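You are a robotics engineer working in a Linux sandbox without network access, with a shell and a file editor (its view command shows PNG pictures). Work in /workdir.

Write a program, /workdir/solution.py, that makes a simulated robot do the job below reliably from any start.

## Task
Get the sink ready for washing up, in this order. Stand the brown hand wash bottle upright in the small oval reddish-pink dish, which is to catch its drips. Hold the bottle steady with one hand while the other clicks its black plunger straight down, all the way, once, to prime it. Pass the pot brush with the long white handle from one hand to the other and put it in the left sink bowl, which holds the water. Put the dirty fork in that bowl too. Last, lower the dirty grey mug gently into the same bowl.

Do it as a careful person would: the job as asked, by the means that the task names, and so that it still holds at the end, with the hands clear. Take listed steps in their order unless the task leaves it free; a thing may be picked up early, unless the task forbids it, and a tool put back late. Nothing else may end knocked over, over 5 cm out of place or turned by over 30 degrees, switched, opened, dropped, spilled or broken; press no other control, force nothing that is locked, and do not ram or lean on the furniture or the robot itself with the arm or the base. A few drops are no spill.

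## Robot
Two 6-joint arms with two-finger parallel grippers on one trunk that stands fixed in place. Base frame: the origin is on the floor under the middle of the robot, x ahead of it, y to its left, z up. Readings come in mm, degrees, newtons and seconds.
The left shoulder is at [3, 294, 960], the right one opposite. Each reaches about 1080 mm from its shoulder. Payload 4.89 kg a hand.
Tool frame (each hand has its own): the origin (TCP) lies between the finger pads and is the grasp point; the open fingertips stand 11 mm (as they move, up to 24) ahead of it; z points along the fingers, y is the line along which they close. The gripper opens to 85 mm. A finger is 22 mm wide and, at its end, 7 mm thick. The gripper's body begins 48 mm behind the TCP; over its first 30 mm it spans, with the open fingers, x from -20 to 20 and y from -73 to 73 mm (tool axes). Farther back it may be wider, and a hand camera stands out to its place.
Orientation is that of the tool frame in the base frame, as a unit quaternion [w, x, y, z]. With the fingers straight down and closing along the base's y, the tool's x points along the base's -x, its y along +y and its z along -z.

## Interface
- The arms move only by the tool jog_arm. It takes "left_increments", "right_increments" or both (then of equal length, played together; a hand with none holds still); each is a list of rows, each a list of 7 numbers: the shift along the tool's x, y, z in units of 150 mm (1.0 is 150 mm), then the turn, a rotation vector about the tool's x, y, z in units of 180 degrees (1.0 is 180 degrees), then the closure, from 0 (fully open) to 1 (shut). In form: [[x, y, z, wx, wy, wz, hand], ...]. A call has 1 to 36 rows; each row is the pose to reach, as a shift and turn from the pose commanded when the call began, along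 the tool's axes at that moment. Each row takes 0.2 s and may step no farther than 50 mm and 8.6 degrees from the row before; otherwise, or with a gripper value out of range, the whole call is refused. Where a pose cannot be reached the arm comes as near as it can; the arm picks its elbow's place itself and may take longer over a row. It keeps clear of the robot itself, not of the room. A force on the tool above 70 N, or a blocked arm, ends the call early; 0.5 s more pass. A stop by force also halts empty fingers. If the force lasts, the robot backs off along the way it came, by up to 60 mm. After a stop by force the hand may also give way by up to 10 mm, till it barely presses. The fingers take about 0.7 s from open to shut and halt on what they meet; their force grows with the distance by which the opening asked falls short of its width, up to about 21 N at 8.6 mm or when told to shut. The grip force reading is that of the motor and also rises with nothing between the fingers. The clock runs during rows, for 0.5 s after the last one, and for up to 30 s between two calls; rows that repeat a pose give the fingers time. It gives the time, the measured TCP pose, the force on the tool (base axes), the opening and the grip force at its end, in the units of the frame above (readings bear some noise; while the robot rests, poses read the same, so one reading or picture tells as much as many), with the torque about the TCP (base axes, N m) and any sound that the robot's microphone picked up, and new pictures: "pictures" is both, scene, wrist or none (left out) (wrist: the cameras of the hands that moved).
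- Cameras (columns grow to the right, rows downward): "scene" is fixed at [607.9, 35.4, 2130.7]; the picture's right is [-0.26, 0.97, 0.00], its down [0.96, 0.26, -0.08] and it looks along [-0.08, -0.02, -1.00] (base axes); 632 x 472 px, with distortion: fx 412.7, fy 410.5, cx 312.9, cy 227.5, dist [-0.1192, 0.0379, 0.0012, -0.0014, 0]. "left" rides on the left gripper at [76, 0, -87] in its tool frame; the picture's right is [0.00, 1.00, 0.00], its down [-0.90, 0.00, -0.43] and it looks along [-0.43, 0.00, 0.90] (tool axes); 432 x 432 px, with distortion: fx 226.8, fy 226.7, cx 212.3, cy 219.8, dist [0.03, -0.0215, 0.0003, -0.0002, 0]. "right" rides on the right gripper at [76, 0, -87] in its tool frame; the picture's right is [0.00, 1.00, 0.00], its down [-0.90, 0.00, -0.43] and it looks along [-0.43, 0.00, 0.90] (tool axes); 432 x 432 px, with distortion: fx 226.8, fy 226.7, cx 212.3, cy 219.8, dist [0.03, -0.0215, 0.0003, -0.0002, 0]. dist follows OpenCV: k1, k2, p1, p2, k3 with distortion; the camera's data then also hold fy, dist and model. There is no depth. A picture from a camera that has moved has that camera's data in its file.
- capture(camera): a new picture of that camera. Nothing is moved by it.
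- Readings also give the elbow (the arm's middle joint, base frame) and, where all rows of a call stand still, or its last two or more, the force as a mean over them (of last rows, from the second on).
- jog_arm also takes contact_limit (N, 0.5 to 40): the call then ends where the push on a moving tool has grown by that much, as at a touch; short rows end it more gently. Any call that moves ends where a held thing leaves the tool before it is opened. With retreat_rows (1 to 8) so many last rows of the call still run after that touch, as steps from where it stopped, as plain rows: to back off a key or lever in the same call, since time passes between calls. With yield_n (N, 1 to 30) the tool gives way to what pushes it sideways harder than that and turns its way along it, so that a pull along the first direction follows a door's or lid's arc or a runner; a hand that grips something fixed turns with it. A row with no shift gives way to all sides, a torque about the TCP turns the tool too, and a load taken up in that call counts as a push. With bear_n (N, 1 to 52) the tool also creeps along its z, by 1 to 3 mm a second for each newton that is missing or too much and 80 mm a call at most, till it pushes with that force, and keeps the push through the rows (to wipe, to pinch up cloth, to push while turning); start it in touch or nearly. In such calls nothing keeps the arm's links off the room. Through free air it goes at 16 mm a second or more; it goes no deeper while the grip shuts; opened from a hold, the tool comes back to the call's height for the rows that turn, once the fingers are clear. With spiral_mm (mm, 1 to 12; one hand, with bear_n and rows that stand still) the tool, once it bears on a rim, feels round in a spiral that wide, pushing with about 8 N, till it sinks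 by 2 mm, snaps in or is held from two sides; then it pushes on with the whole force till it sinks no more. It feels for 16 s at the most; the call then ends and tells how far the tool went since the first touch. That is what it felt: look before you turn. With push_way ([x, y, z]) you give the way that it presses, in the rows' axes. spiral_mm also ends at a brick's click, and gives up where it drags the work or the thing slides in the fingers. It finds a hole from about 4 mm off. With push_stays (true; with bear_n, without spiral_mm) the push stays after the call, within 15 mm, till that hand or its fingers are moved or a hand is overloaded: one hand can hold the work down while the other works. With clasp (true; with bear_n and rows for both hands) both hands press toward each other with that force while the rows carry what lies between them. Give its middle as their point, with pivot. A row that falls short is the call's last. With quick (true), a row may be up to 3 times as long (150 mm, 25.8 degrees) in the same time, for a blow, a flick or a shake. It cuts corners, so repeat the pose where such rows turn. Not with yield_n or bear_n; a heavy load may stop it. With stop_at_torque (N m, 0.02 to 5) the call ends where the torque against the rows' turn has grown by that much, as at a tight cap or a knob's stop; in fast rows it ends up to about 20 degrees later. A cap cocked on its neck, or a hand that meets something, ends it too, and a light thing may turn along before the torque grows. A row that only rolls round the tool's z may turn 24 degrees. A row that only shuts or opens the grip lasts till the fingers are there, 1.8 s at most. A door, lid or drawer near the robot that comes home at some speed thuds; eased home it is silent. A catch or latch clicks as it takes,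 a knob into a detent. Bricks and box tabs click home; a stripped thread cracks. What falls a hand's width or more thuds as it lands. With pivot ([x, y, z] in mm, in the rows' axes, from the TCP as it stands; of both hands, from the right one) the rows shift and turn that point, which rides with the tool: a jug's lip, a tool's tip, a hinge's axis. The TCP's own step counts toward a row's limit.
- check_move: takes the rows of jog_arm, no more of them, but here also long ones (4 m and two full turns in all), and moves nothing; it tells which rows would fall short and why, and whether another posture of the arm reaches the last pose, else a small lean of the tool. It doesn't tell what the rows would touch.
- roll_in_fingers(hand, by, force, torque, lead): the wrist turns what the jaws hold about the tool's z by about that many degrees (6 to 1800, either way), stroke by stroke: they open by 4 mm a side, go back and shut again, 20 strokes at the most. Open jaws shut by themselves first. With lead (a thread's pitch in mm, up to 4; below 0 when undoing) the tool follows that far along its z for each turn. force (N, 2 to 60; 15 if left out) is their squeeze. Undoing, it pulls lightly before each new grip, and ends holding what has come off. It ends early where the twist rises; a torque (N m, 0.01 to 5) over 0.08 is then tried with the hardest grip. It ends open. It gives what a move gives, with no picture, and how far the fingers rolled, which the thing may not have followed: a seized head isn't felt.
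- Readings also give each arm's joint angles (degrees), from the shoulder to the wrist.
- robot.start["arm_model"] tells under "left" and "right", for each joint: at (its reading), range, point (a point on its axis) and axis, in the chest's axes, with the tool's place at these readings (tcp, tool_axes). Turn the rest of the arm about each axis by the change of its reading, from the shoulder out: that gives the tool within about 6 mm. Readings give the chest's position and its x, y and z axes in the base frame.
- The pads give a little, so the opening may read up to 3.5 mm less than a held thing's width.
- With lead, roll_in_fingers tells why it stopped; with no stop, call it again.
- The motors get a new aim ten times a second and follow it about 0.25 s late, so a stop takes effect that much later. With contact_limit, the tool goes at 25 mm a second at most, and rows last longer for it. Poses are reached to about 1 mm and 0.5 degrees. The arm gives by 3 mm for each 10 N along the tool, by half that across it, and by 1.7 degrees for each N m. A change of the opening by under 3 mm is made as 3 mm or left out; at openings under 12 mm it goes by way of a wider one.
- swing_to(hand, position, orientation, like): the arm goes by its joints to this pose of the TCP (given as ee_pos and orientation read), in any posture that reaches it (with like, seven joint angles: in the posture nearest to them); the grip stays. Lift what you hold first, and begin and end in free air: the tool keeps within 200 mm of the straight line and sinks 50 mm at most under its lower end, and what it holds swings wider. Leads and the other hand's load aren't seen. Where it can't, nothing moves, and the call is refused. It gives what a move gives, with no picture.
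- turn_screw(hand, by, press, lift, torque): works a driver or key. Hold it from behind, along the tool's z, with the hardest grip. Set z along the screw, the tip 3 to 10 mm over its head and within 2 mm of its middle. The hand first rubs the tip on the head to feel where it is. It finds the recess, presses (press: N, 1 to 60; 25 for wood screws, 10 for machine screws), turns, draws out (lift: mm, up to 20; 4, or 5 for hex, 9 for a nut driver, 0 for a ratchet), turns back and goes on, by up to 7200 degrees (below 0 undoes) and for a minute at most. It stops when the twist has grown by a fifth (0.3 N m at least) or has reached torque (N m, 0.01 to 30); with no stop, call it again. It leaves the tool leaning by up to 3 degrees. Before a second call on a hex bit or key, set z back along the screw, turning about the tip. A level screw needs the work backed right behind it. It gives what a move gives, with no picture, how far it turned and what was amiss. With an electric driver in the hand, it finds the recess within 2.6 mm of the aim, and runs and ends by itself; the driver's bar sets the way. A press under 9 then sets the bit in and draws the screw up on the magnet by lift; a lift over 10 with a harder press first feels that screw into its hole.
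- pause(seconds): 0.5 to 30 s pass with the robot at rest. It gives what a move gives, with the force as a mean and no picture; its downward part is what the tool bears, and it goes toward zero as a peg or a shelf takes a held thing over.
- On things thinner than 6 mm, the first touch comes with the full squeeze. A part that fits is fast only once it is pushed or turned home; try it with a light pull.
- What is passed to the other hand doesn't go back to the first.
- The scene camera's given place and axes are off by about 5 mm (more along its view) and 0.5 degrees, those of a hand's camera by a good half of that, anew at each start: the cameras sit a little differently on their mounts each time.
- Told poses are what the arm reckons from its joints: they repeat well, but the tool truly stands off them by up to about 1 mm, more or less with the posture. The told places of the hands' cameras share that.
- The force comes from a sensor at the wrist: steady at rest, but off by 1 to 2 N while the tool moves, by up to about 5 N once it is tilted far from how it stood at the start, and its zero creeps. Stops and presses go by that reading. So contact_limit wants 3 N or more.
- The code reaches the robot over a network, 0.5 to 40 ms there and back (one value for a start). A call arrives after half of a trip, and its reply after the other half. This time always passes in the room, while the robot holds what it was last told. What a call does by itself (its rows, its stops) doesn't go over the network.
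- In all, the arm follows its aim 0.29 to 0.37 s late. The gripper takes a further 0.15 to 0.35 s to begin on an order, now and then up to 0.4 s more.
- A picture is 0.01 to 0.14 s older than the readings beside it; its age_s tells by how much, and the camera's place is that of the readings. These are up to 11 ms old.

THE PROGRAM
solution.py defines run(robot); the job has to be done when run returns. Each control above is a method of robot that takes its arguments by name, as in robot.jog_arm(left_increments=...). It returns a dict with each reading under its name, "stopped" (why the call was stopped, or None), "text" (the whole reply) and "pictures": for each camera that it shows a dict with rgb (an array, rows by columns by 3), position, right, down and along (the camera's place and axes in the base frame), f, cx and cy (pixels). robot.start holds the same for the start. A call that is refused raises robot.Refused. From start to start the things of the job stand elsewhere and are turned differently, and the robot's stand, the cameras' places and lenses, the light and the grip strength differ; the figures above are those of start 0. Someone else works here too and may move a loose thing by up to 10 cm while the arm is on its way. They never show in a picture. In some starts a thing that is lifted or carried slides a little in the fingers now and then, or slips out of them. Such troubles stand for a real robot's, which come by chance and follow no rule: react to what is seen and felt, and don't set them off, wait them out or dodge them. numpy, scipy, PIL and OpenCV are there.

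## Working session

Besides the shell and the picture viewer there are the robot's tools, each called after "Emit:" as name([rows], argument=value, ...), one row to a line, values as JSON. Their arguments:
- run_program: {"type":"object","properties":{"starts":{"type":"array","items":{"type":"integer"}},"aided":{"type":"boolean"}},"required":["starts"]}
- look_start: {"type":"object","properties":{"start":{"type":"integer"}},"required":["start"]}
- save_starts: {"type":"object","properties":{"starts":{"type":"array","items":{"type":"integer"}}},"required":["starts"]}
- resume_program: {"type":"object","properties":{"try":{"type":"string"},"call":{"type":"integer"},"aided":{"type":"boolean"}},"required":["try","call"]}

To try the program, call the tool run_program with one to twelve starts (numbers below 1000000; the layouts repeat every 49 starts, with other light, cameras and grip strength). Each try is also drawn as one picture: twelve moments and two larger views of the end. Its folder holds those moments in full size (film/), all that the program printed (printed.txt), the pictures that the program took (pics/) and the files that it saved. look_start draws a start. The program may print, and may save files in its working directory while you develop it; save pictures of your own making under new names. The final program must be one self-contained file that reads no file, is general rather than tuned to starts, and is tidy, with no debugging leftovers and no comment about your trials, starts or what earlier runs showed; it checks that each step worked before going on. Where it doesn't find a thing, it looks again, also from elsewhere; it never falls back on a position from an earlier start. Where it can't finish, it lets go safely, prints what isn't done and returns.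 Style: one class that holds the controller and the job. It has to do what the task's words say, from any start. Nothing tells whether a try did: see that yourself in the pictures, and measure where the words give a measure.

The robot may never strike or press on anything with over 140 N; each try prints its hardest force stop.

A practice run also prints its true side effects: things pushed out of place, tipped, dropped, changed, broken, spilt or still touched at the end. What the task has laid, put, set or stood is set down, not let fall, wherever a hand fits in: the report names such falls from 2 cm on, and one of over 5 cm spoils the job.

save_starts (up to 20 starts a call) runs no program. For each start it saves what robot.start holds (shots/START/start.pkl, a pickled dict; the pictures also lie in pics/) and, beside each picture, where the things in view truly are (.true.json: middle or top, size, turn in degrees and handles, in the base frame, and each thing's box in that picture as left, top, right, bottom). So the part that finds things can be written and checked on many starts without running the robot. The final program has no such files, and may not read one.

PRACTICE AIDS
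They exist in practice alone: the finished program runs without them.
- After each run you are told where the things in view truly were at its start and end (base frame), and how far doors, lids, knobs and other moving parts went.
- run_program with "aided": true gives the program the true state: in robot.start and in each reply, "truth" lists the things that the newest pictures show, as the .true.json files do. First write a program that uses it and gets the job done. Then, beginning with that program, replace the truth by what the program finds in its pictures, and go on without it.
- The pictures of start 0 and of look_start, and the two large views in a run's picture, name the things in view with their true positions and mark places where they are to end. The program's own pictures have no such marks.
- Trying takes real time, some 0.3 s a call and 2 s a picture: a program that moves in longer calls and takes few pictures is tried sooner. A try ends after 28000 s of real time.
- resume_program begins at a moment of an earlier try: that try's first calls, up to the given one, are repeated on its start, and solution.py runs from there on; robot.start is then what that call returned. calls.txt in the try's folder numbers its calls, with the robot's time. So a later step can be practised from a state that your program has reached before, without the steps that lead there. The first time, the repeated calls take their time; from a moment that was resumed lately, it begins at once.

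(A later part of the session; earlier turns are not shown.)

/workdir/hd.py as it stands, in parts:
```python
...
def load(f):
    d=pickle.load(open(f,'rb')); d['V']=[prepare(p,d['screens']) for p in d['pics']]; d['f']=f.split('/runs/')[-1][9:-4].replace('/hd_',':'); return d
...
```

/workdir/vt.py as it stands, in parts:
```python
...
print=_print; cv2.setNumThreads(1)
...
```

View /workdir/v/end.png

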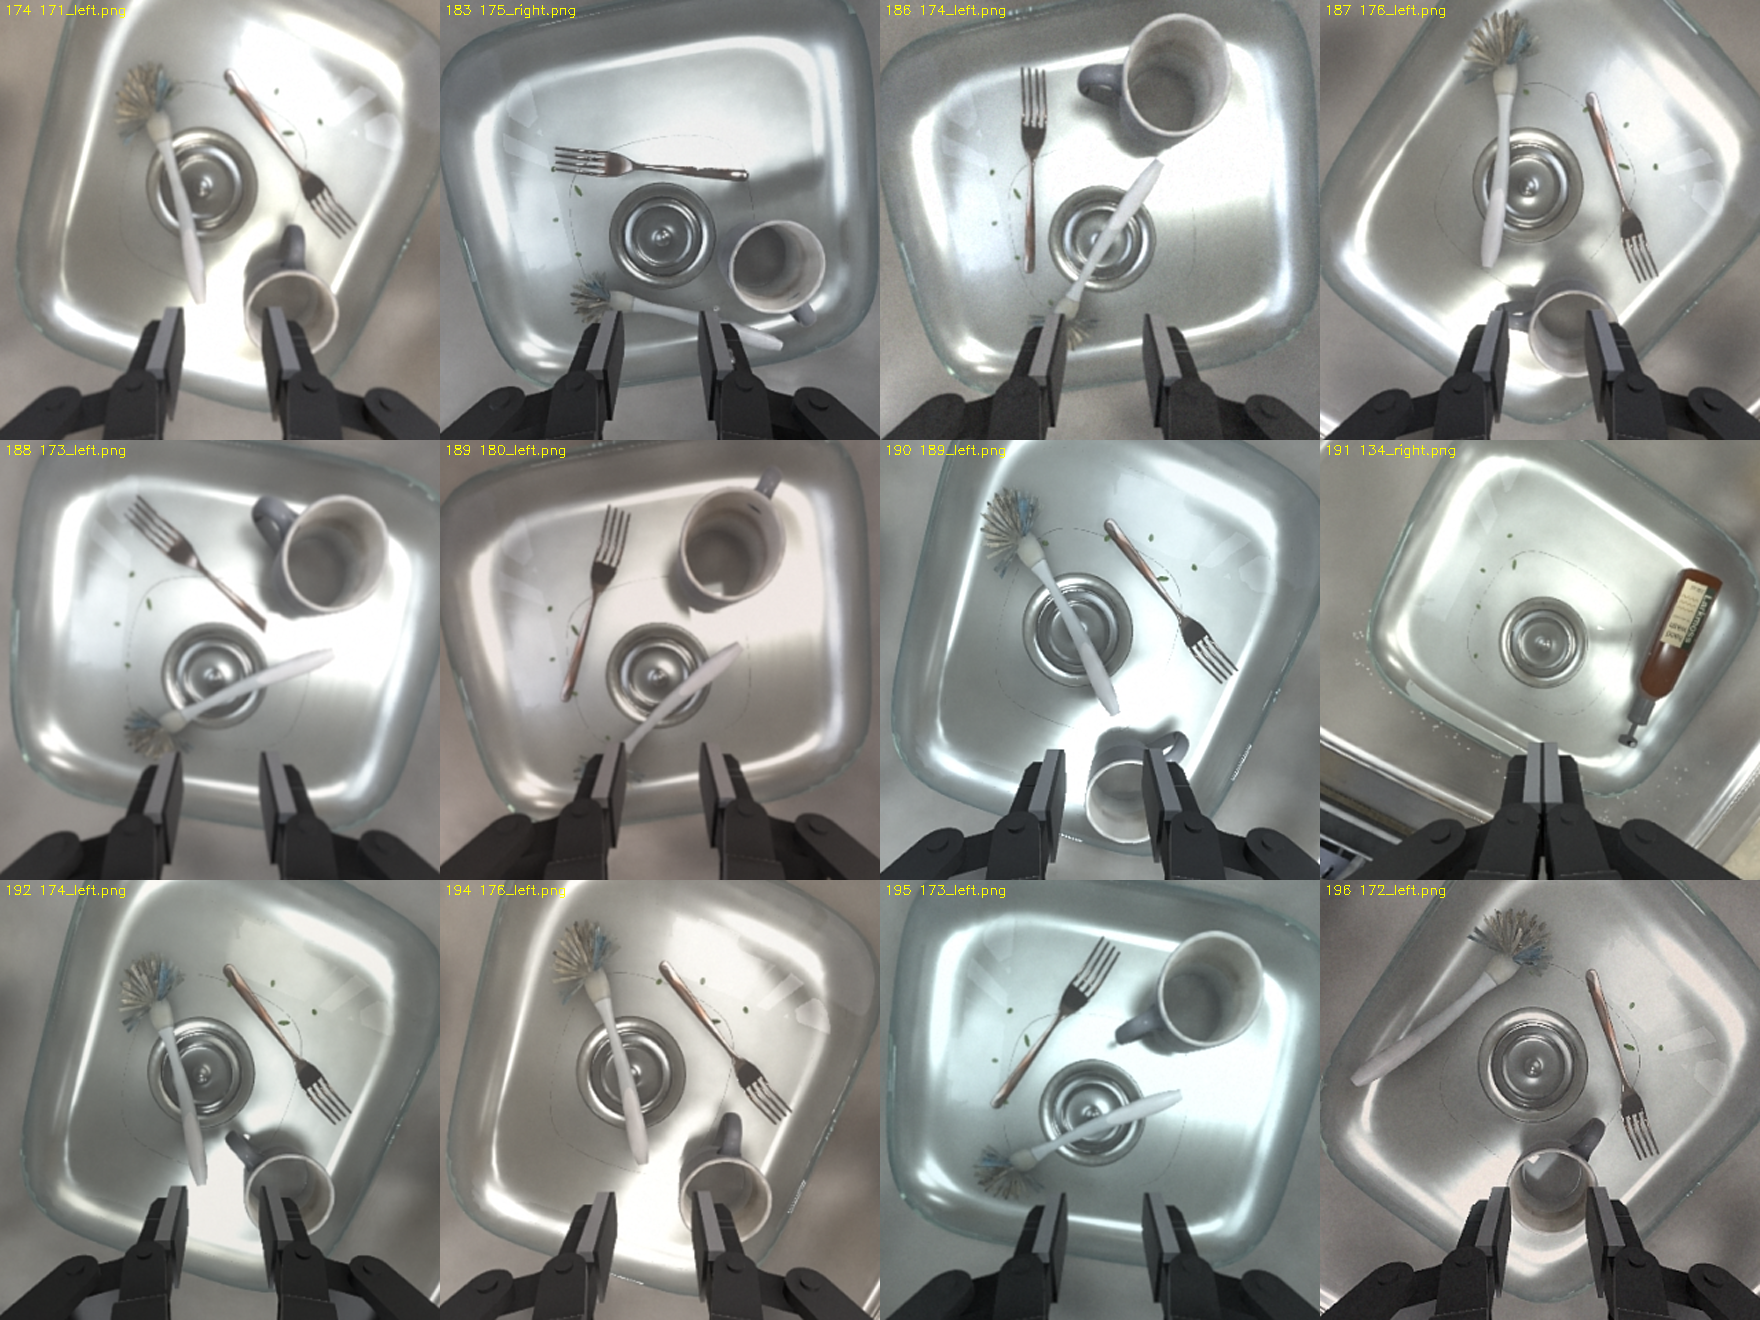

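View /workdir/v/dish.png

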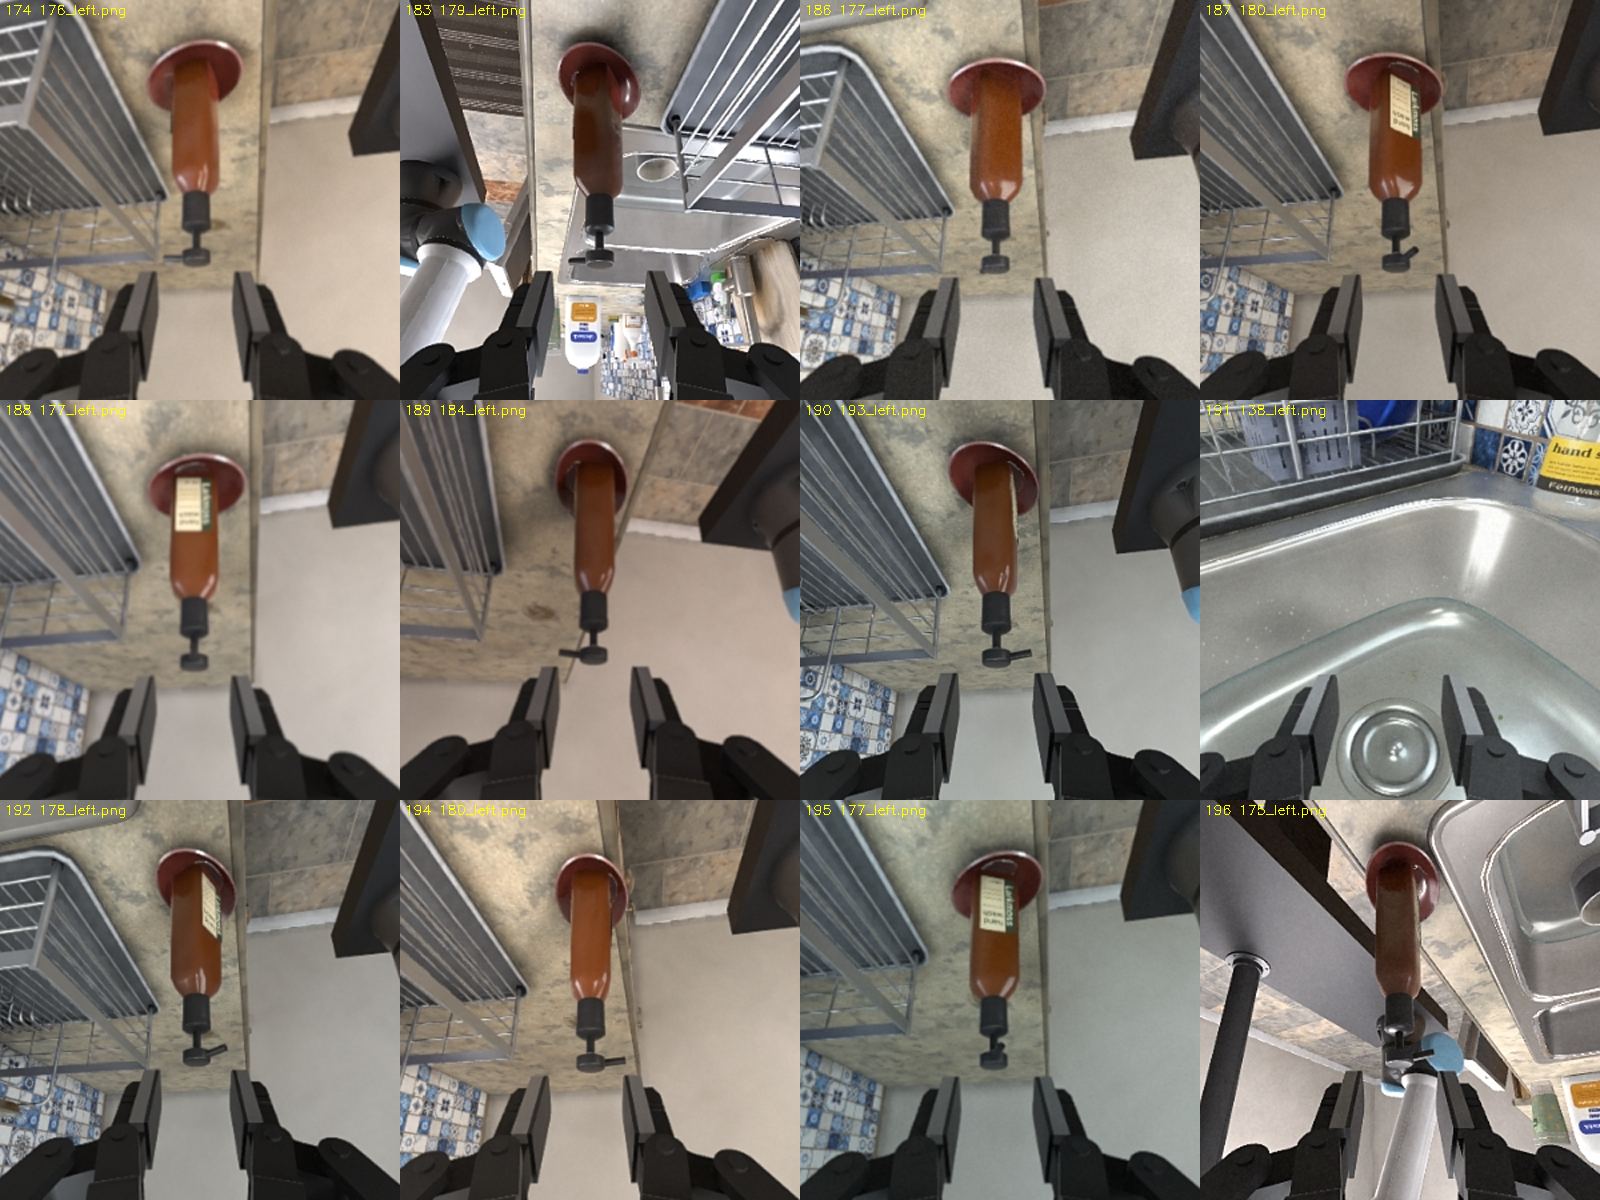

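```bash
cd /workdir; cat dev.py; echo ------; cat scen9.py; echo ------; cat probe7.py; echo; ls runs/070_start120 | head -50; cat runs/070_start120/calls.txt | sed -n 25,60p
```

```text
# ======================= DEV OVERLAY =======================
import pickle as _pk, time as _tm, json as _js, sys as _sys
np.set_printoptions(precision=1, suppress=True, linewidth=200)
_LOG=[]; _print=print
def print(*a,**k):
    t=' '.join(str(x) for x in a); _LOG.append(t)
    if MOCK: _print(t)
    else:
        open('log.txt','a').write(t+'\n')
        if t.startswith(('Stopped','Not done','calls','SUM')): _print(t[:260])
_NAMES={'bottle':'hand wash bottle','dish':'trinket dish','brush':'pot brush','fork':'dirty fork','mug':'dirty mug'}
def _things(rep):
    t=rep.get('truth')
    if t is None: return {}
    return {x['name']:x for x in (t['things'] if isinstance(t,dict) else t)}
def true_pose(name,t):
    P=shift(t['centre'][0],t['centre'][1],t['foot_top_z'][0])@turn('z',t['yaw'])
    if name=='mug': P=P@shift(-19,0,0)
    if name=='brush': P=P@shift(0,-6,0); P[2,3]=t['centre'][2]-6
    return P
def tilt_of(pose): return np.degrees(np.arccos(np.clip(pose[..., 2, 2], -1, 1)))
def _p(P): return f"{place_of(P)} yaw {heading_of(P):.0f} tilt {tilt_of(P):.0f}"
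class Spy:
    def __init__(s,r): s.r=r; s.start=r.start; s.Refused=r.Refused; s.n=0; s.truth=_things(r.start); s.job=None; s.t0=_tm.time()
    def __getattr__(s,k):
        f=getattr(s.r,k)
        def g(**kw):
            rep=f(**kw); s.n+=1
            s.fresh=_things(rep); s.truth.update(s.fresh)
            if k=='capture': s.pic=rep['pictures'][kw['camera']]
            if k=='jog_arm':
                for h in HANDS:
                    if h+'_increments' in kw:
                        rows=kw[h+'_increments']; o={a:b for a,b in kw.items() if 'incr' not in a}
                        fr=_sys._getframe(1); st=[]
                        while fr and len(st)<5 and fr.f_code.co_name!='run': st.append(fr.f_code.co_name); fr=fr.f_back
                        snd=[x for x in rep['text'].split('\n') if 'sound' in x.lower() or 'heard' in x.lower()]
                        print(f"#{s.n} t{rep['t']:.1f} {h[0].upper()} {'<'.join(st[1:])} n{len(rows)} {o or ''} p{np.array(rep[h+'_ee_pos'])} F{np.array(rep[h+'_contact_force'])} M{np.round(rep[h+'_moment'],2).tolist()} w{rep[h+'_width']} g{rep[h+'_grip_force']} {rep['stopped'] or ''} {snd or ''}")
            return rep
        return g
class DevJob(SinkJob):
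    def play(self,hand,poses,**o):
        ok=super().play(hand,poses,**o)
        d,a=apart(self.pose(hand),poses[-1])
        if ok and (d>3 or a>1.5): print(f'   off by {d:.1f} mm {a:.1f} deg q',self.joints(hand),'want',arm_joints(hand,poses[-1]))
        if not ok and 'contact_limit' not in o: 
            print('SUM !!! NOT OK',self.robot.n,hand,round(d),round(a),self.reading['stopped']); print(self.reading['text'])
            if not MOCK: _pk.dump((hand,poses,self.pose(hand)),open(f'notok_{self.robot.n}.pkl','wb'))
        return ok
    def route(self,hand,goal,margin):
        t=_tm.process_time(); w=super().route(hand,goal,margin); t=_tm.process_time()-t
        if w is None or t>4: print(f'   route {hand} margin {margin} {"FAILED" if w is None else "ok"} {t:.1f}s')
        return w
    def best_grip(self,name,hands,onward,*a):
        t=_tm.process_time(); h,hold=super().best_grip(name,hands,onward,*a)
        if h:
            T=self.things[name]@hold; g=self.gaps(h,arm_joints(h,T),GRIP_OPENING[name],None,(name,'dish'),self.rest_bulk(OTHER[h])); print(f'   {"book" if _sys._getframe(1).f_code.co_name=="book_mug_berth" else "grip"} {name} {h} gaps {g[:22].min():.0f} {g[22:30].min():.0f} {g[30:].min():.0f} ahead {place_of(np.linalg.inv(hold)@shift(0,0,171))[2]:.0f} z{T[:3,2]*100} x{T[:3,0]*100} q{arm_joints(h,T)} {_tm.process_time()-t:.1f}s')
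        return h,hold
    def best_berth(self,hand,load,berths,shunned=(),unreached=()):
        T,c=super().best_berth(hand,load,berths,shunned,unreached)
        if _sys._getframe(1).f_code.co_name=='put_down' and np.isfinite(c):
            B=np.linalg.inv(self.sink)@T@load[1]; q=arm_joints(hand,T); g=self.gaps(hand,q,GRIP_OPENING[load[0]],None,('dish',))
            rel=wrap(heading_of(T@load[1])-heading_of(self.things['dish']),180) if load[0]=='bottle' else heading_of(B)
            b=carried(T@load[1],BULK[load[0]]); o=np.vstack([carried(P,BULK[n]) for n,P in self.things.items()])*(1,1,0,1); sep=np.min(sphere_distance(b[:,:3]*(1,1,0),o)-b[:,3])
            print(('SUM again' if shunned else '')+f'   berth {load[0]} {hand} K{place_of(B).round()} yaw {rel:.0f} tilt {tilt_of(B):.0f} cost {c:.1f} sep {sep:.0f} armgap {g[:22].min():.0f} q{q.round()}')
        return T,c
    def label(self,tag,name,cam,pic,extra=None):
        if MOCK: return
        _pk.dump(dict(pic=pic,truth=self.robot.fresh,all=dict(self.robot.truth),sink=self.sink,cam=cam,name=name,things=dict(self.things),load=dict(self.load),mount=dict(self.mount),
                      tools={h:self.pose(h) for h in HANDS},width={h:self.width(h) for h in HANDS},extra=extra),open(f'lab_{self.robot.n:03d}_{tag}_{name}_{cam}.pkl','wb'))
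    def find_sink(self):
        super().find_sink(); b=self.robot.truth.get('left sink bowl')
        print('   sink',flat(self.sink),b and b['top'],'mount',self.mount)
    def spot(self,name,hand,around=None):
        before=self.things.get(name); keep=dict(self.things); t0=_tm.process_time(); r=super().spot(name,hand,around); now=self.things; self.things=keep
        self.label('spot' if around is None else 'find',name,hand,self.robot.pic,(_FOUND[0],_FOUND[1],around)); self.things=now
        t=self.robot.fresh.get(_NAMES[name]); P=_FOUND[0]; msg=f'#{self.robot.n} spot {name} {hand} {"ok" if r else "NO"} match {_FOUND[1]:.1f} {_tm.process_time()-t0:.1f}s'
        if P is not None: msg+=f' K{flat(np.linalg.inv(self.sink)@P)}'
        big=not r
        if r and before is not None:
            d,a=apart(before,self.things[name]); msg+=f' moved {d:.1f} {a:.0f}'; big=d>15 and bowl_inset(self.last_place(name),'left')<0
        if t and P is not None:
            E=np.linalg.inv(true_pose(name,t))@P; msg+=f' err {place_of(E)} {heading_of(E):.0f} tilt {t["tilt"]}'; big|=r and length(place_of(E)[:2])>12
        print(('SUM ' if big else '')+msg)
        return r
    def holds(self,hand):
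        name=self.load[hand] and self.load[hand][0]; r=super().holds(hand)
        if name and not r: print('SUM lost',name,'call',self.robot.n,'w',self.width(hand),'at',_p(np.linalg.inv(self.sink)@self.things[name]))
        return r
    true_in={}
    def spot_load(self,hand):
        if MOCK: return super().spot_load(hand)
        name,B=self.load[hand]; pics=[]; cap=self.robot
        def view(c):
            v=SinkJob.view(self,c); p=dict(self.robot.pic); p['position']=p['position']+self.pose(c)[:3,:3]@self.mount[c]; pics.append(p); return v
        self.view=view; P=super().spot_load(hand); del self.view
        t=self.robot.fresh.get(_NAMES[name]) or self.robot.truth.get(_NAMES[name]); tool=self.pose(hand)
        scr=np.vstack([self.bulk(h,opening=self.width(h)) for h in HANDS])
        _pk.dump(dict(pics=pics,screens=scr,tool=tool,true=self.true_in.get(name,B),believed=B,found=self.load[hand][1],t=t,pump=self.robot.truth.get('black hand wash pump'),hand=hand,name=name,width=self.width(hand),sink=self.sink,things=dict(self.things),tools={h:self.pose(h) for h in HANDS}),open(f'hd_{self.robot.n:03d}.pkl','wb'))
        m=np.array([[0,0,93.]] if name=='bottle' else [[-3,8,6.]])
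        side=np.degrees(np.arccos(abs(np.array(pics[HANDS.index(OTHER[hand])]['along'])@tool[:3,1])))
        print(f'#{self.robot.n} HELD {name} change {apart(B,self.load[hand][1])[0]:.0f} mm {apart(B,self.load[hand][1])[1]:.0f} deg tilt {tilt_of(P):.0f} off-side {side:.0f}',t and f"centre err {apply(P,m)[0]-t['centre']} true tilt {t['tilt']}")
        return P
    def bottle_sits(self,hand):
        r=super().bottle_sits(hand); P=self.pose(hand)@self.load[hand][1]
        print(('' if r else 'SUM')+f"   sits {r} {place_of(P-self.things['dish'])} tilt {tilt_of(P):.1f}"); return r
    def take_over(self,giver,*a):
        r=super().take_over(giver,*a); print(('' if r else 'SUM')+f'   take {r} w {self.width(OTHER[giver])}'); return r
    def lower(self,hand,goal,*a):
        r=super().lower(hand,goal,*a); print(('' if r else 'SUM')+f'   lowered {r} {place_of(self.pose(hand)-goal)}'); return r
    def prime_pump(self):
        r=super().prime_pump()
        if not r: print('SUM prime failed',self.robot.n)
        return r
_FOUND=[None,0]; _locate=locate
def locate(*a,**k):
    _FOUND[:]=_locate(*a,**k); return tuple(_FOUND)
MOCK=False
def run(robot):
    job=DevJob(Spy(robot)); job.run()
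    print('calls',job.robot.n,'t',job.reading['t'],'real',round(_tm.time()-job.robot.t0),'cpu',round(_tm.process_time()))
------

# ======================= SCENARIO: stop after the bottle stands =======================
class BottleJob(DevJob):
    def stood_back(self,hand):
        tool,in_tool=self.pose(hand),self.load[hand][1]; seen=[]
        def sl(h):
            P=DevJob.spot_load(self,h); t=self.robot.truth['hand wash bottle']; b=place_of(tool@in_tool)[2]
            print(f"SUM lift: seen slid {b-P[2,3]:.1f} tilt {tilt_of(P):.0f}; true {b-(t['centre'][2]-93.7):.1f} tilt {t['tilt']} w {self.width(h)} K{place_of(np.linalg.inv(self.sink)@P)}"); return P
        self.spot_load=sl
        r=super().stood_back(hand); del self.spot_load
        if r:
            self.robot.capture(camera=hand); t=self.robot.truth['hand wash bottle']
            print('SUM stood back',t['centre'],t['tilt'],'believed',place_of(self.things['bottle']),'call',self.robot.n)
        return r
    def prime_pump(self):
        t=self.robot.truth['hand wash bottle']; print('SUM standing',t['centre'],t['tilt'],self.robot.truth['trinket dish']['centre']); raise SystemExit
def run(robot):
    j=BottleJob(Spy(robot))
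    try: j.run()
    except SystemExit: pass
------
import json, numpy as np
from scipy.spatial.transform import Rotation
def run(robot):
    r = robot.start
    def show(r):
        print(r['t'], {k[6:]: r[k] for k in r if k.startswith('right') and k.endswith(('_ee_pos','_width','_contact_force','_moment','_grip_force'))}, r.get('stopped'), [l for l in r['text'].split('\n') if 'heard' in l or 'stop' in l])
        R = Rotation.from_quat(np.roll(r['right_orientation'], -1)).as_matrix()
        print('   z', R[:,2].round(2), 'x', R[:,0].round(2), 'heading', np.degrees(np.arctan2(R[1,2],R[0,2])).round())
    show(r)
    seen={}
    for cam in ('left','right','scene'):
        c = robot.capture(camera=cam); t = c.get('truth')
        for th in (t if isinstance(t,list) else t.get('things', [])):
            if 'hand wash' in th['name']: seen[th['name']]={a:th.get(a) for a in th if a in ('centre','tilt','yaw','axis','foot_top_z','size')}
    print('   ',seen)

calls.txt
film
film.png
hd_032.pkl
lab_006_find_mug_left.pkl
lab_008_find_dish_left.pkl
lab_010_find_bottle_left.pkl
lab_013_find_fork_right.pkl
lab_016_find_dish_left.pkl
lab_018_find_bottle_left.pkl
lab_023_spot_bottle_right.pkl
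lab_025_spot_bottle_right.pkl
lab_027_spot_bottle_right.pkl
lab_044_find_dish_left.pkl
lab_046_find_bottle_left.pkl
lab_049_find_bottle_right.pkl
lab_051_find_bottle_right.pkl
lab_054_find_bottle_left.pkl
lab_057_find_bottle_right.pkl
lab_061_spot_bottle_left.pkl
lab_064_find_dish_left.pkl
lab_067_find_bottle_right.pkl
lab_071_spot_bottle_left.pkl
lab_075_find_dish_left.pkl
lab_078_find_bottle_right.pkl
lab_081_spot_bottle_left.pkl
lab_084_find_dish_left.pkl
lab_087_find_bottle_right.pkl
lab_091_spot_bottle_left.pkl
lab_094_find_dish_left.pkl
lab_097_find_bottle_right.pkl
lab_100_spot_bottle_left.pkl
lab_103_find_dish_left.pkl
lab_106_find_bottle_right.pkl
lab_109_spot_bottle_left.pkl
lab_112_find_dish_left.pkl
lab_115_find_bottle_right.pkl
lab_118_spot_bottle_left.pkl
lab_122_find_dish_left.pkl
lab_125_find_bottle_right.pkl
lab_128_find_bottle_left.pkl
lab_130_spot_bottle_left.pkl
log.txt
pics
printed.txt
solution.py
25 62.7 s capture
26 66.1 s jog_arm
27 66.2 s capture
28 68.1 s jog_arm
29 69.7 s jog_arm
30 71.6 s jog_arm
31 71.6 s capture
32 71.8 s capture
33 73.7 s jog_arm
34 75.5 s jog_arm
35 77.2 s jog_arm
36 78.7 s jog_arm
37 80.3 s jog_arm
38 81.8 s jog_arm
39 84.3 s jog_arm
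40 84.4 s capture
41 89.3 s jog_arm
42 93.6 s jog_arm
43 98.6 s jog_arm
44 98.6 s capture
45 103.4 s jog_arm
46 103.5 s capture
47 109.0 s jog_arm
48 114.5 s jog_arm
49 114.5 s capture
50 117.2 s jog_arm
51 117.2 s capture
52 123.0 s jog_arm
53 128.3 s jog_arm
54 128.3 s capture
55 134.1 s jog_arm
56 139.8 s jog_arm
57 139.9 s capture
58 147.4 s jog_arm
59 149.3 s jog_arm
60 156.9 s jog_arm
```

```bash
cd /workdir && cat ed.py; cat mock.py; echo -----; cat scen3.py; ls runs | tail -40; nproc
```

```text
def sub(f,a,b):
    f={'1':'src/1_head.py','2':'src/2_vision.py','3':'src/3_job.py'}.get(f,f)
    s=open(f).read(); assert s.count(a)==1,(f,a,s.count(a)); open(f,'w').write(s.replace(a,b))
import os; os.environ['OMP_NUM_THREADS']=os.environ['OPENBLAS_NUM_THREADS']='1'
import sys,pickle,time,io,contextlib,copy
exec(open('src/1_head.py').read()+open('src/2_vision.py').read()+open('src/3_job.py').read()+open('dev.py').read())
from tab import things
MOCK=True
class Refused(Exception): pass
class Mock:
    Refused=Refused
    def __init__(s,n):
        s.start=pickle.load(open(f'shots/{n}/start.pkl','rb')); s.tr=copy.deepcopy(things(n)); s.start['truth']=list(s.tr.values()); s.rep=dict(s.start); s.t=0
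        s.T={h:SinkJob.pose(type('x',(),{'reading':s.start}),h) for h in HANDS}; s.mingap=(99,None)
    def jog_arm(s,**kw):
        rep=dict(s.rep); rep['stopped']=None; rep['text']=''; rep['truth']=None
        fr=sys._getframe(1); st=[]
        while fr: st.append(fr.f_code.co_name); fr=fr.f_back
        for h in HANDS:
            rows=kw.get(h+'_increments')
            if rows is None: continue
            rows=np.array(rows); assert 1<=len(rows)<=36 and np.isfinite(rows).all()
            P=shift(*(rows[:,:3]*150).T); P[:,:3,:3]=Rotation.from_rotvec(rows[:,3:6]*np.pi).as_matrix(); P=s.T[h]@P
            A=np.concatenate([[s.T[h]],P]); d,a=apart(A[:-1],A[1:])
            if d.max()>50 or a.max()>8.6: raise Refused(f'step {d.max()} {a.max()} {st}')
            q=arm_joints(h,A); 
            if posture_slack(q,40).min()<-4 or np.abs(np.diff(q,axis=0)).max()>30: print('!!! JUMP',np.abs(np.diff(q,axis=0)).max(0),st[:7])
            T=P[-1]
            if 'contact_limit' in kw and 'lower' in st:
                nm,inn=s.job.load[h]; z={'bottle':914,'brush':700 if (T@inn)[2,3]<900 else 924}.get(nm,750); dz=z-(T@inn)[2,3]
                if dz>0: T=shift(0,0,dz)@T; rep['stopped']='touch'
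            if 'bear_n' in kw: T=shift(0,0,-18)@T
            rep[h+'_contact_force']=[0,0,26*('bear_n' in kw)]
            s.T[h]=T; s.t+=0.5+(0.2*len(rows) if 'contact_limit' not in kw else max(0.2*len(rows),d.sum()/25))
            rep[h+'_ee_pos']=list(T[:3,3]); rep[h+'_orientation']=list(np.roll(Rotation.from_matrix(T[:3,:3]).as_quat(),1))
            rep[h+'_joint angles']=list(np.insert(arm_joints(h,T),2,0))
            w=85*(1-rows[-1,6])
            if w<1:
                w=rep[h+'_width'] if rep[h+'_width']<27 else 0
                if ('grasp' in st or 'take_over' in st) and 'set_fingers' in st:
                    f=sys._getframe(1)
                    while 'name' not in f.f_locals and f.f_code.co_name!='take_over': f=f.f_back
                    w={'bottle':25,'brush':14,'fork':7,'mug':3}[f.f_locals.get('name','brush')]
            rep[h+'_width']=w
        rep['t']=s.t; s.rep=rep; return rep
class MockJob(DevJob):
    def check_cameras(self): pass
    def spot_load(self,hand): return self.pose(hand)@self.load[hand][1]
    def find_sink(self):
        b=self.robot.truth['left sink bowl']['top']; self.sink=shift(b[0],b[1],0.)
    def spot(self,name,hand,around=None):
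        self.robot.n+=1
        if name not in self.things: self.things[name]=true_pose(name,self.robot.truth[_NAMES[name]])
        return True
def one(n,verbose=False):
    m=Mock(n); j=MockJob(Spy(m)); m.job=j; t=time.process_time()
    if verbose: j.run(); return
    buf=io.StringIO()
    with contextlib.redirect_stdout(buf):
        try: j.run()
        except Exception as e:
            import traceback; print('Stopped: EXC',traceback.format_exc()[-600:])
    L=buf.getvalue().split('\n')
    _print(n,f'sim {m.t:.0f}s calls {j.robot.n} cpu {time.process_time()-t:.0f}',' '.join(l.split()[1][0]+l.split()[2][0].upper() for l in L if l.startswith('   grip')),'sep',[l.split('sep ')[1].split()[0] for l in L if 'berth' in l and 'sep' in l][1:],[l.strip() for l in L if 'Stopped' in l or 'Not done' in l or 'FAILED' in l or '!!!' in l or 'SUM' in l],flush=True)
    open(f'v/mock{n}.txt','w').write(buf.getvalue())
if __name__=='__main__':
    if len(sys.argv)==2: one(int(sys.argv[1]),True)
    else:
        import multiprocessing as mp
        with mp.Pool(2) as p: list(p.imap_unordered(one,range(int(sys.argv[1]),int(sys.argv[2])) if sys.argv[1]!='l' else map(int,sys.argv[2:])))
-----


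# ======================= BOWL DROP SCENARIO (dev only) =======================
class DropJob(DevJob):
    def drop(self):
        self.find('fork'); hand,hold=self.best_grip('fork',HANDS,self.berth_cost('fork'))
        if not self.lift('fork',hand,hold): return False
        for _ in range(8):
            x,y=self.dice.uniform(-130,60),self.dice.uniform(-130,110)
            K=np.linalg.inv(self.sink)@self.pose(hand)
            goal=self.sink@shift(x,y,self.dice.uniform(900,990))@turn('z',self.dice.uniform(-60,60))@shift(*-place_of(K))@K
            if np.isfinite(self.strain(hand,goal[None],10.,self.load[hand])[0]) and self.travel(hand,goal): break
            if not self.load[hand]: return True
        step=self.dice.uniform(-10,10,3)*(1,1,0.3); self.opening[hand]=25.
        self.play(hand,shift(*np.outer(np.arange(1,4),step).T)@self.pose(hand)); self.opening[hand]=0.
        self.play(hand,self.pose(hand)[None].repeat(2,0)); self.holds(hand); return True
    def step(self,f,tag):
        self.failures=0; n=self.robot.n
        try:
            while not f():
                self.failures+=1
                if self.failures>4: raise RuntimeError('too many')
            t=self.robot.truth.get('dirty fork',{})
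            print('RES',tag,'ok after',self.failures,'calls',self.robot.n-n); return True
        except RuntimeError as e: print('RES',tag,'FAIL',e); self.let_go(); return False
    def spot(self,name,hand,around=None):
        r=super().spot(name,hand,around); t=self.robot.fresh.get('dirty fork')
        if name=='fork' and t and self.fresh_drop: print('RES landed',flat(np.linalg.inv(self.sink)@true_pose('fork',t)).round(),'tilt',t['tilt'],'match',round(_FOUND[1],1)); self.fresh_drop=False
        return r
    fresh_drop=False
    def run(self):
        self.dice=np.random.default_rng(int(self.robot.start['pictures']['left']['rgb'].sum()))
        self.survey(); self.step(self.move_brush,'brush')
        for i in range(4):
            try: self.fresh_drop=self.drop()
            except RuntimeError as e: print('RES drop FAIL',e); self.let_go(); break
            if not self.step(lambda: self.put_in_bowl('fork'),'fork'): break
        self.step(lambda: self.put_in_bowl('mug'),'mug')
        for h in HANDS: self.park(h)
def print(*a,**k):
    t=' '.join(str(x) for x in a); open('log.txt','a').write(t+'\n')
def run(robot):
    job=DropJob(Spy(robot)); job.run()
057_start178
057_start179
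057_start180
057_start181
057_start182
057_start183
057_start184
057_start185
058_start174
059_start174
060_start174
061_start174
061_start183
061_start186
061_start187
061_start188
061_start189
061_start190
061_start191
061_start192
061_start194
061_start195
061_start196
062_start191
063_start191
064_start166
065_start191
066_start111
067_start116
068_start120
069_start130
070_start111
070_start116
070_start120
070_start130
070_start159
070_start166
070_start191
071_start120
072_start120
2
```

```bash
cd /workdir && python3 - <<'E'
import pickle,glob,numpy as np
for f in sorted(glob.glob('runs/070_start120/lab_*bottle*.pkl'))[5:12]:
    d=pickle.load(open(f,'rb'))
    print(f, d['extra'][1], d['sink'][:2,3])
    for k,t in d['truth'].items():
        if 'hand wash' in k: print('   ',{a:b for a,b in t.items() if a not in('box',)})
E
cat runs/064_start166/printed.txt | tail -5; ls runs/054_start166; cat vt.py
```

```text
runs/070_start120/lab_046_find_bottle_left.pkl 0.7572563992250144 [638.05591693 -95.6644437 ]
    {'name': 'hand wash bottle', 'centre': [594.0, -174.0, 786.0], 'size': [49.0, 41.0, 187.0], 'yaw': 139.0, 'tilt': 89, 'foot_top_z': [759.0, 813.0]}
    {'name': 'black hand wash pump', 'centre': [670.0, -88.0, 785.0], 'handles': [[676.0, -80.0, 788.0]], 'moves': 'slides', 'axis': [-0.66, -0.75, -0.01], 'now': -0.0, 'shut_open': [0.0, 12.0]}
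runs/070_start120/lab_049_find_bottle_right.pkl 0.9389915815015595 [638.05591693 -95.6644437 ]
    {'name': 'hand wash bottle', 'centre': [594.0, -174.0, 786.0], 'size': [49.0, 41.0, 187.0], 'yaw': 139.0, 'tilt': 89, 'foot_top_z': [759.0, 813.0]}
    {'name': 'black hand wash pump', 'centre': [670.0, -88.0, 785.0], 'handles': [[676.0, -80.0, 788.0]], 'moves': 'slides', 'axis': [-0.66, -0.75, -0.01], 'now': -0.0, 'shut_open': [0.0, 12.0]}
runs/070_start120/lab_051_find_bottle_right.pkl 1.5230461071971373 [638.05591693 -95.6644437 ]
    {'name': 'hand wash bottle', 'centre': [594.0, -174.0, 786.0], 'size': [49.0, 41.0, 187.0], 'yaw': 139.0, 'tilt': 89, 'foot_top_z': [759.0, 813.0]}
    {'name': 'black hand wash pump', 'centre': [670.0, -88.0, 785.0], 'handles': [[676.0, -80.0, 788.0]], 'moves': 'slides', 'axis': [-0.66, -0.75, -0.01], 'now': -0.0, 'shut_open': [0.0, 12.0]}
runs/070_start120/lab_054_find_bottle_left.pkl 0.5265469463854755 [638.05591693 -95.6644437 ]
    {'name': 'hand wash bottle', 'centre': [594.0, -174.0, 786.0], 'size': [49.0, 41.0, 187.0], 'yaw': 139.0, 'tilt': 89, 'foot_top_z': [759.0, 813.0]}
    {'name': 'black hand wash pump', 'centre': [670.0, -88.0, 785.0], 'handles': [[676.0, -80.0, 788.0]], 'moves': 'slides', 'axis': [-0.66, -0.75, -0.01], 'now': -0.0, 'shut_open': [0.0, 12.0]}
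runs/070_start120/lab_057_find_bottle_right.pkl 5.462253339503447 [638.05591693 -95.6644437 ]
    {'name': 'hand wash bottle', 'centre': [594.0, -174.0, 786.0], 'size': [49.0, 41.0, 187.0], 'yaw': 139.0, 'tilt': 89, 'foot_top_z': [759.0, 813.0]}
    {'name': 'black hand wash pump', 'centre': [670.0, -88.0, 785.0], 'handles': [[676.0, -80.0, 788.0]], 'moves': 'slides', 'axis': [-0.66, -0.75, -0.01], 'now': -0.0, 'shut_open': [0.0, 12.0]}
runs/070_start120/lab_061_spot_bottle_left.pkl 2.1930100844591727 [638.05591693 -95.6644437 ]
    {'name': 'hand wash bottle', 'centre': [594.0, -174.0, 786.0], 'size': [49.0, 41.0, 187.0], 'yaw': 139.0, 'tilt': 89, 'foot_top_z': [759.0, 813.0]}
    {'name': 'black hand wash pump', 'centre': [670.0, -88.0, 785.0], 'handles': [[676.0, -80.0, 788.0]], 'moves': 'slides', 'axis': [-0.66, -0.75, -0.01], 'now': -0.0, 'shut_open': [0.0, 12.0]}
runs/070_start120/lab_067_find_bottle_right.pkl 7.229079886623126 [638.05591693 -95.6644437 ]
    {'name': 'hand wash bottle', 'centre': [594.0, -174.0, 786.0], 'size': [49.0, 41.0, 187.0], 'yaw': 139.0, 'tilt': 89, 'foot_top_z': [759.0, 813.0]}
    {'name': 'black hand wash pump', 'centre': [670.0, -88.0, 785.0], 'handles': [[676.0, -80.0, 788.0]], 'moves': 'slides', 'axis': [-0.66, -0.75, -0.01], 'now': -0.0, 'shut_open': [0.0, 12.0]}
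70.0 {'ee_pos': [864.3, 111.1, 1114.8], 'contact_force': [4.2, 1.3, -2.4], 'moment': [0.01, 0.22, 0.08], 'width': 25.8, 'grip_force': 26.9} None []
   z [ 0.81  0.48 -0.34] x [-0.3  -0.17 -0.94] heading 31.0
    {'hand wash bottle': {'centre': [864.0, 110.0, 1038.0], 'size': [49.0, 41.0, 187.0], 'yaw': 110.0, 'tilt': 0, 'foot_top_z': [945.0, 1132.0]}, 'black hand wash pump': {'centre': [867.0, 111.0, 1153.0], 'axis': [0.0, 0.0, -1.0]}}
calls.txt
film
film.png
pics
printed.txt
solution.py
import os; os.environ['OMP_NUM_THREADS']=os.environ['OPENBLAS_NUM_THREADS']='1'
import sys,glob,pickle,time
exec(open('src/1_head.py').read()+open('src/2_vision.py').read()+open('src/3_job.py').read()+open('dev.py').read())
print=_print; cv2.setNumThreads(1)
from mont import mont
if not OUTLINES: exec(open('shapes.py').read())
CAL=pickle.load(open('v/cal.pkl','rb'))
def L(f):
    d=pickle.load(open(f,'rb')); s=int(f.split('start')[1].split('/')[0])
    if d['cam'] in HANDS:
        e=d['mount'][d['cam']] if 'mount' in d else CAL[s,d['cam']][0]
        d['pic']=dict(d['pic'],position=np.array(d['pic']['position'])+d['tools'][d['cam']][:3,:3]@e)
    return d
def screens(d,but=None):
    S=[]
    for h in HANDS:
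        T=d['tools'][h]; S+=[arm_frames(h,arm_joints(h,T))[1],carried(T,gripper_spheres(d['width'][h]))]
    if but=='dish':
        if 'bottle' in d['things']: S.append(carried(d['things']['bottle'],BULK['bottle']))
        for h in HANDS:
            if d['load'][h]: S.append(carried(d['tools'][h]@d['load'][h][1],BULK[d['load'][h][0]]))
    S=np.vstack(S); return S[np.isfinite(S).all(1)]
def truth(d,name=None):
    name=name or d['name']; t=d['truth'].get(_NAMES[name]) if d['truth'] else None
    return None if t is None else true_pose(name,t)
def und(pic):
    K=np.array([[pic["f"], 0, pic["cx"]], [0, pic.get("fy", pic["f"]), pic["cy"]], [0, 0, 1]])
    return cv2.undistort(np.ascontiguousarray(pic['rgb']),K,np.array(pic['dist']))[...,::-1].copy()
def draw(pic,view,name,pose,size=300,crop=True,mask=False,gain=True):
    im=und(pic); O=max(OUTLINES[name],key=lambda o:agreement([o],pose[None],[view],.8)[0]); px,dp,n,sh=trace(O,pose[None],view); c=cues_at(O,pose[None],view,0.8); w=-c[...,4]; v=(c*O['cues'])[...,:4].sum(-1)/np.maximum(np.abs(O['cues'][:,:4]).sum(1),1e-6)
    px=px[:,0].T; n=n[:,0].T; ok=w[0]>0
    if mask: im[np.isfinite(view['hidden'])]//=2; im[np.isfinite(view['hidden']),0]+=60
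    if crop and ok.any(): lo,hi=px[ok].min(0),px[ok].max(0); c=(lo+hi)/2; r=max((hi-lo).max()*0.6,30)
    else: c=np.array(im.shape[1::-1])/2; r=max(im.shape)/2
    s=size/(2*r); M=np.array([[s,0,size/2-s*c[0]],[0,s,size/2-s*c[1]]]); im=cv2.warpAffine(im,M,(size,size),flags=cv2.INTER_CUBIC)
    if gain: im=np.clip(im*min(2.5,230/max(np.percentile(im,97),1)),0,255).astype(np.uint8)
    for p,nn,vv in zip(px[ok],n[ok],v[0][ok]):
        q=(p-c)*s+size/2; t=np.array([-nn[1],nn[0]])*2.5
        cv2.line(im,tuple(((q-t)*16).astype(int).tolist()),tuple(((q+t)*16).astype(int).tolist()),(0,255,0) if vv>0.4 else (0,255,255) if vv>0 else (0,0,255),1,cv2.LINE_AA,4)
    return im
def tag(f): return f.split('start')[1][:-4].replace('lab_','')
if __name__=='__main__':
    fs=[f for p in sys.argv[3:] for f in sorted(glob.glob(p))]; ims=[];T=[]
    for f in fs:
        d=L(f); P=truth(d)
        if P is None: continue
        v=prepare(d['pic'],screens(d,d['name'])); ims.append(draw(d['pic'],v,d['name'],P,int(sys.argv[2]))); T.append(tag(f)+' %.2f'%agreement(OUTLINES[d['name']],P[None],[v],0.8)[0])
    mont(ims,'v/a.png',int(sys.argv[1]),1,T)
```

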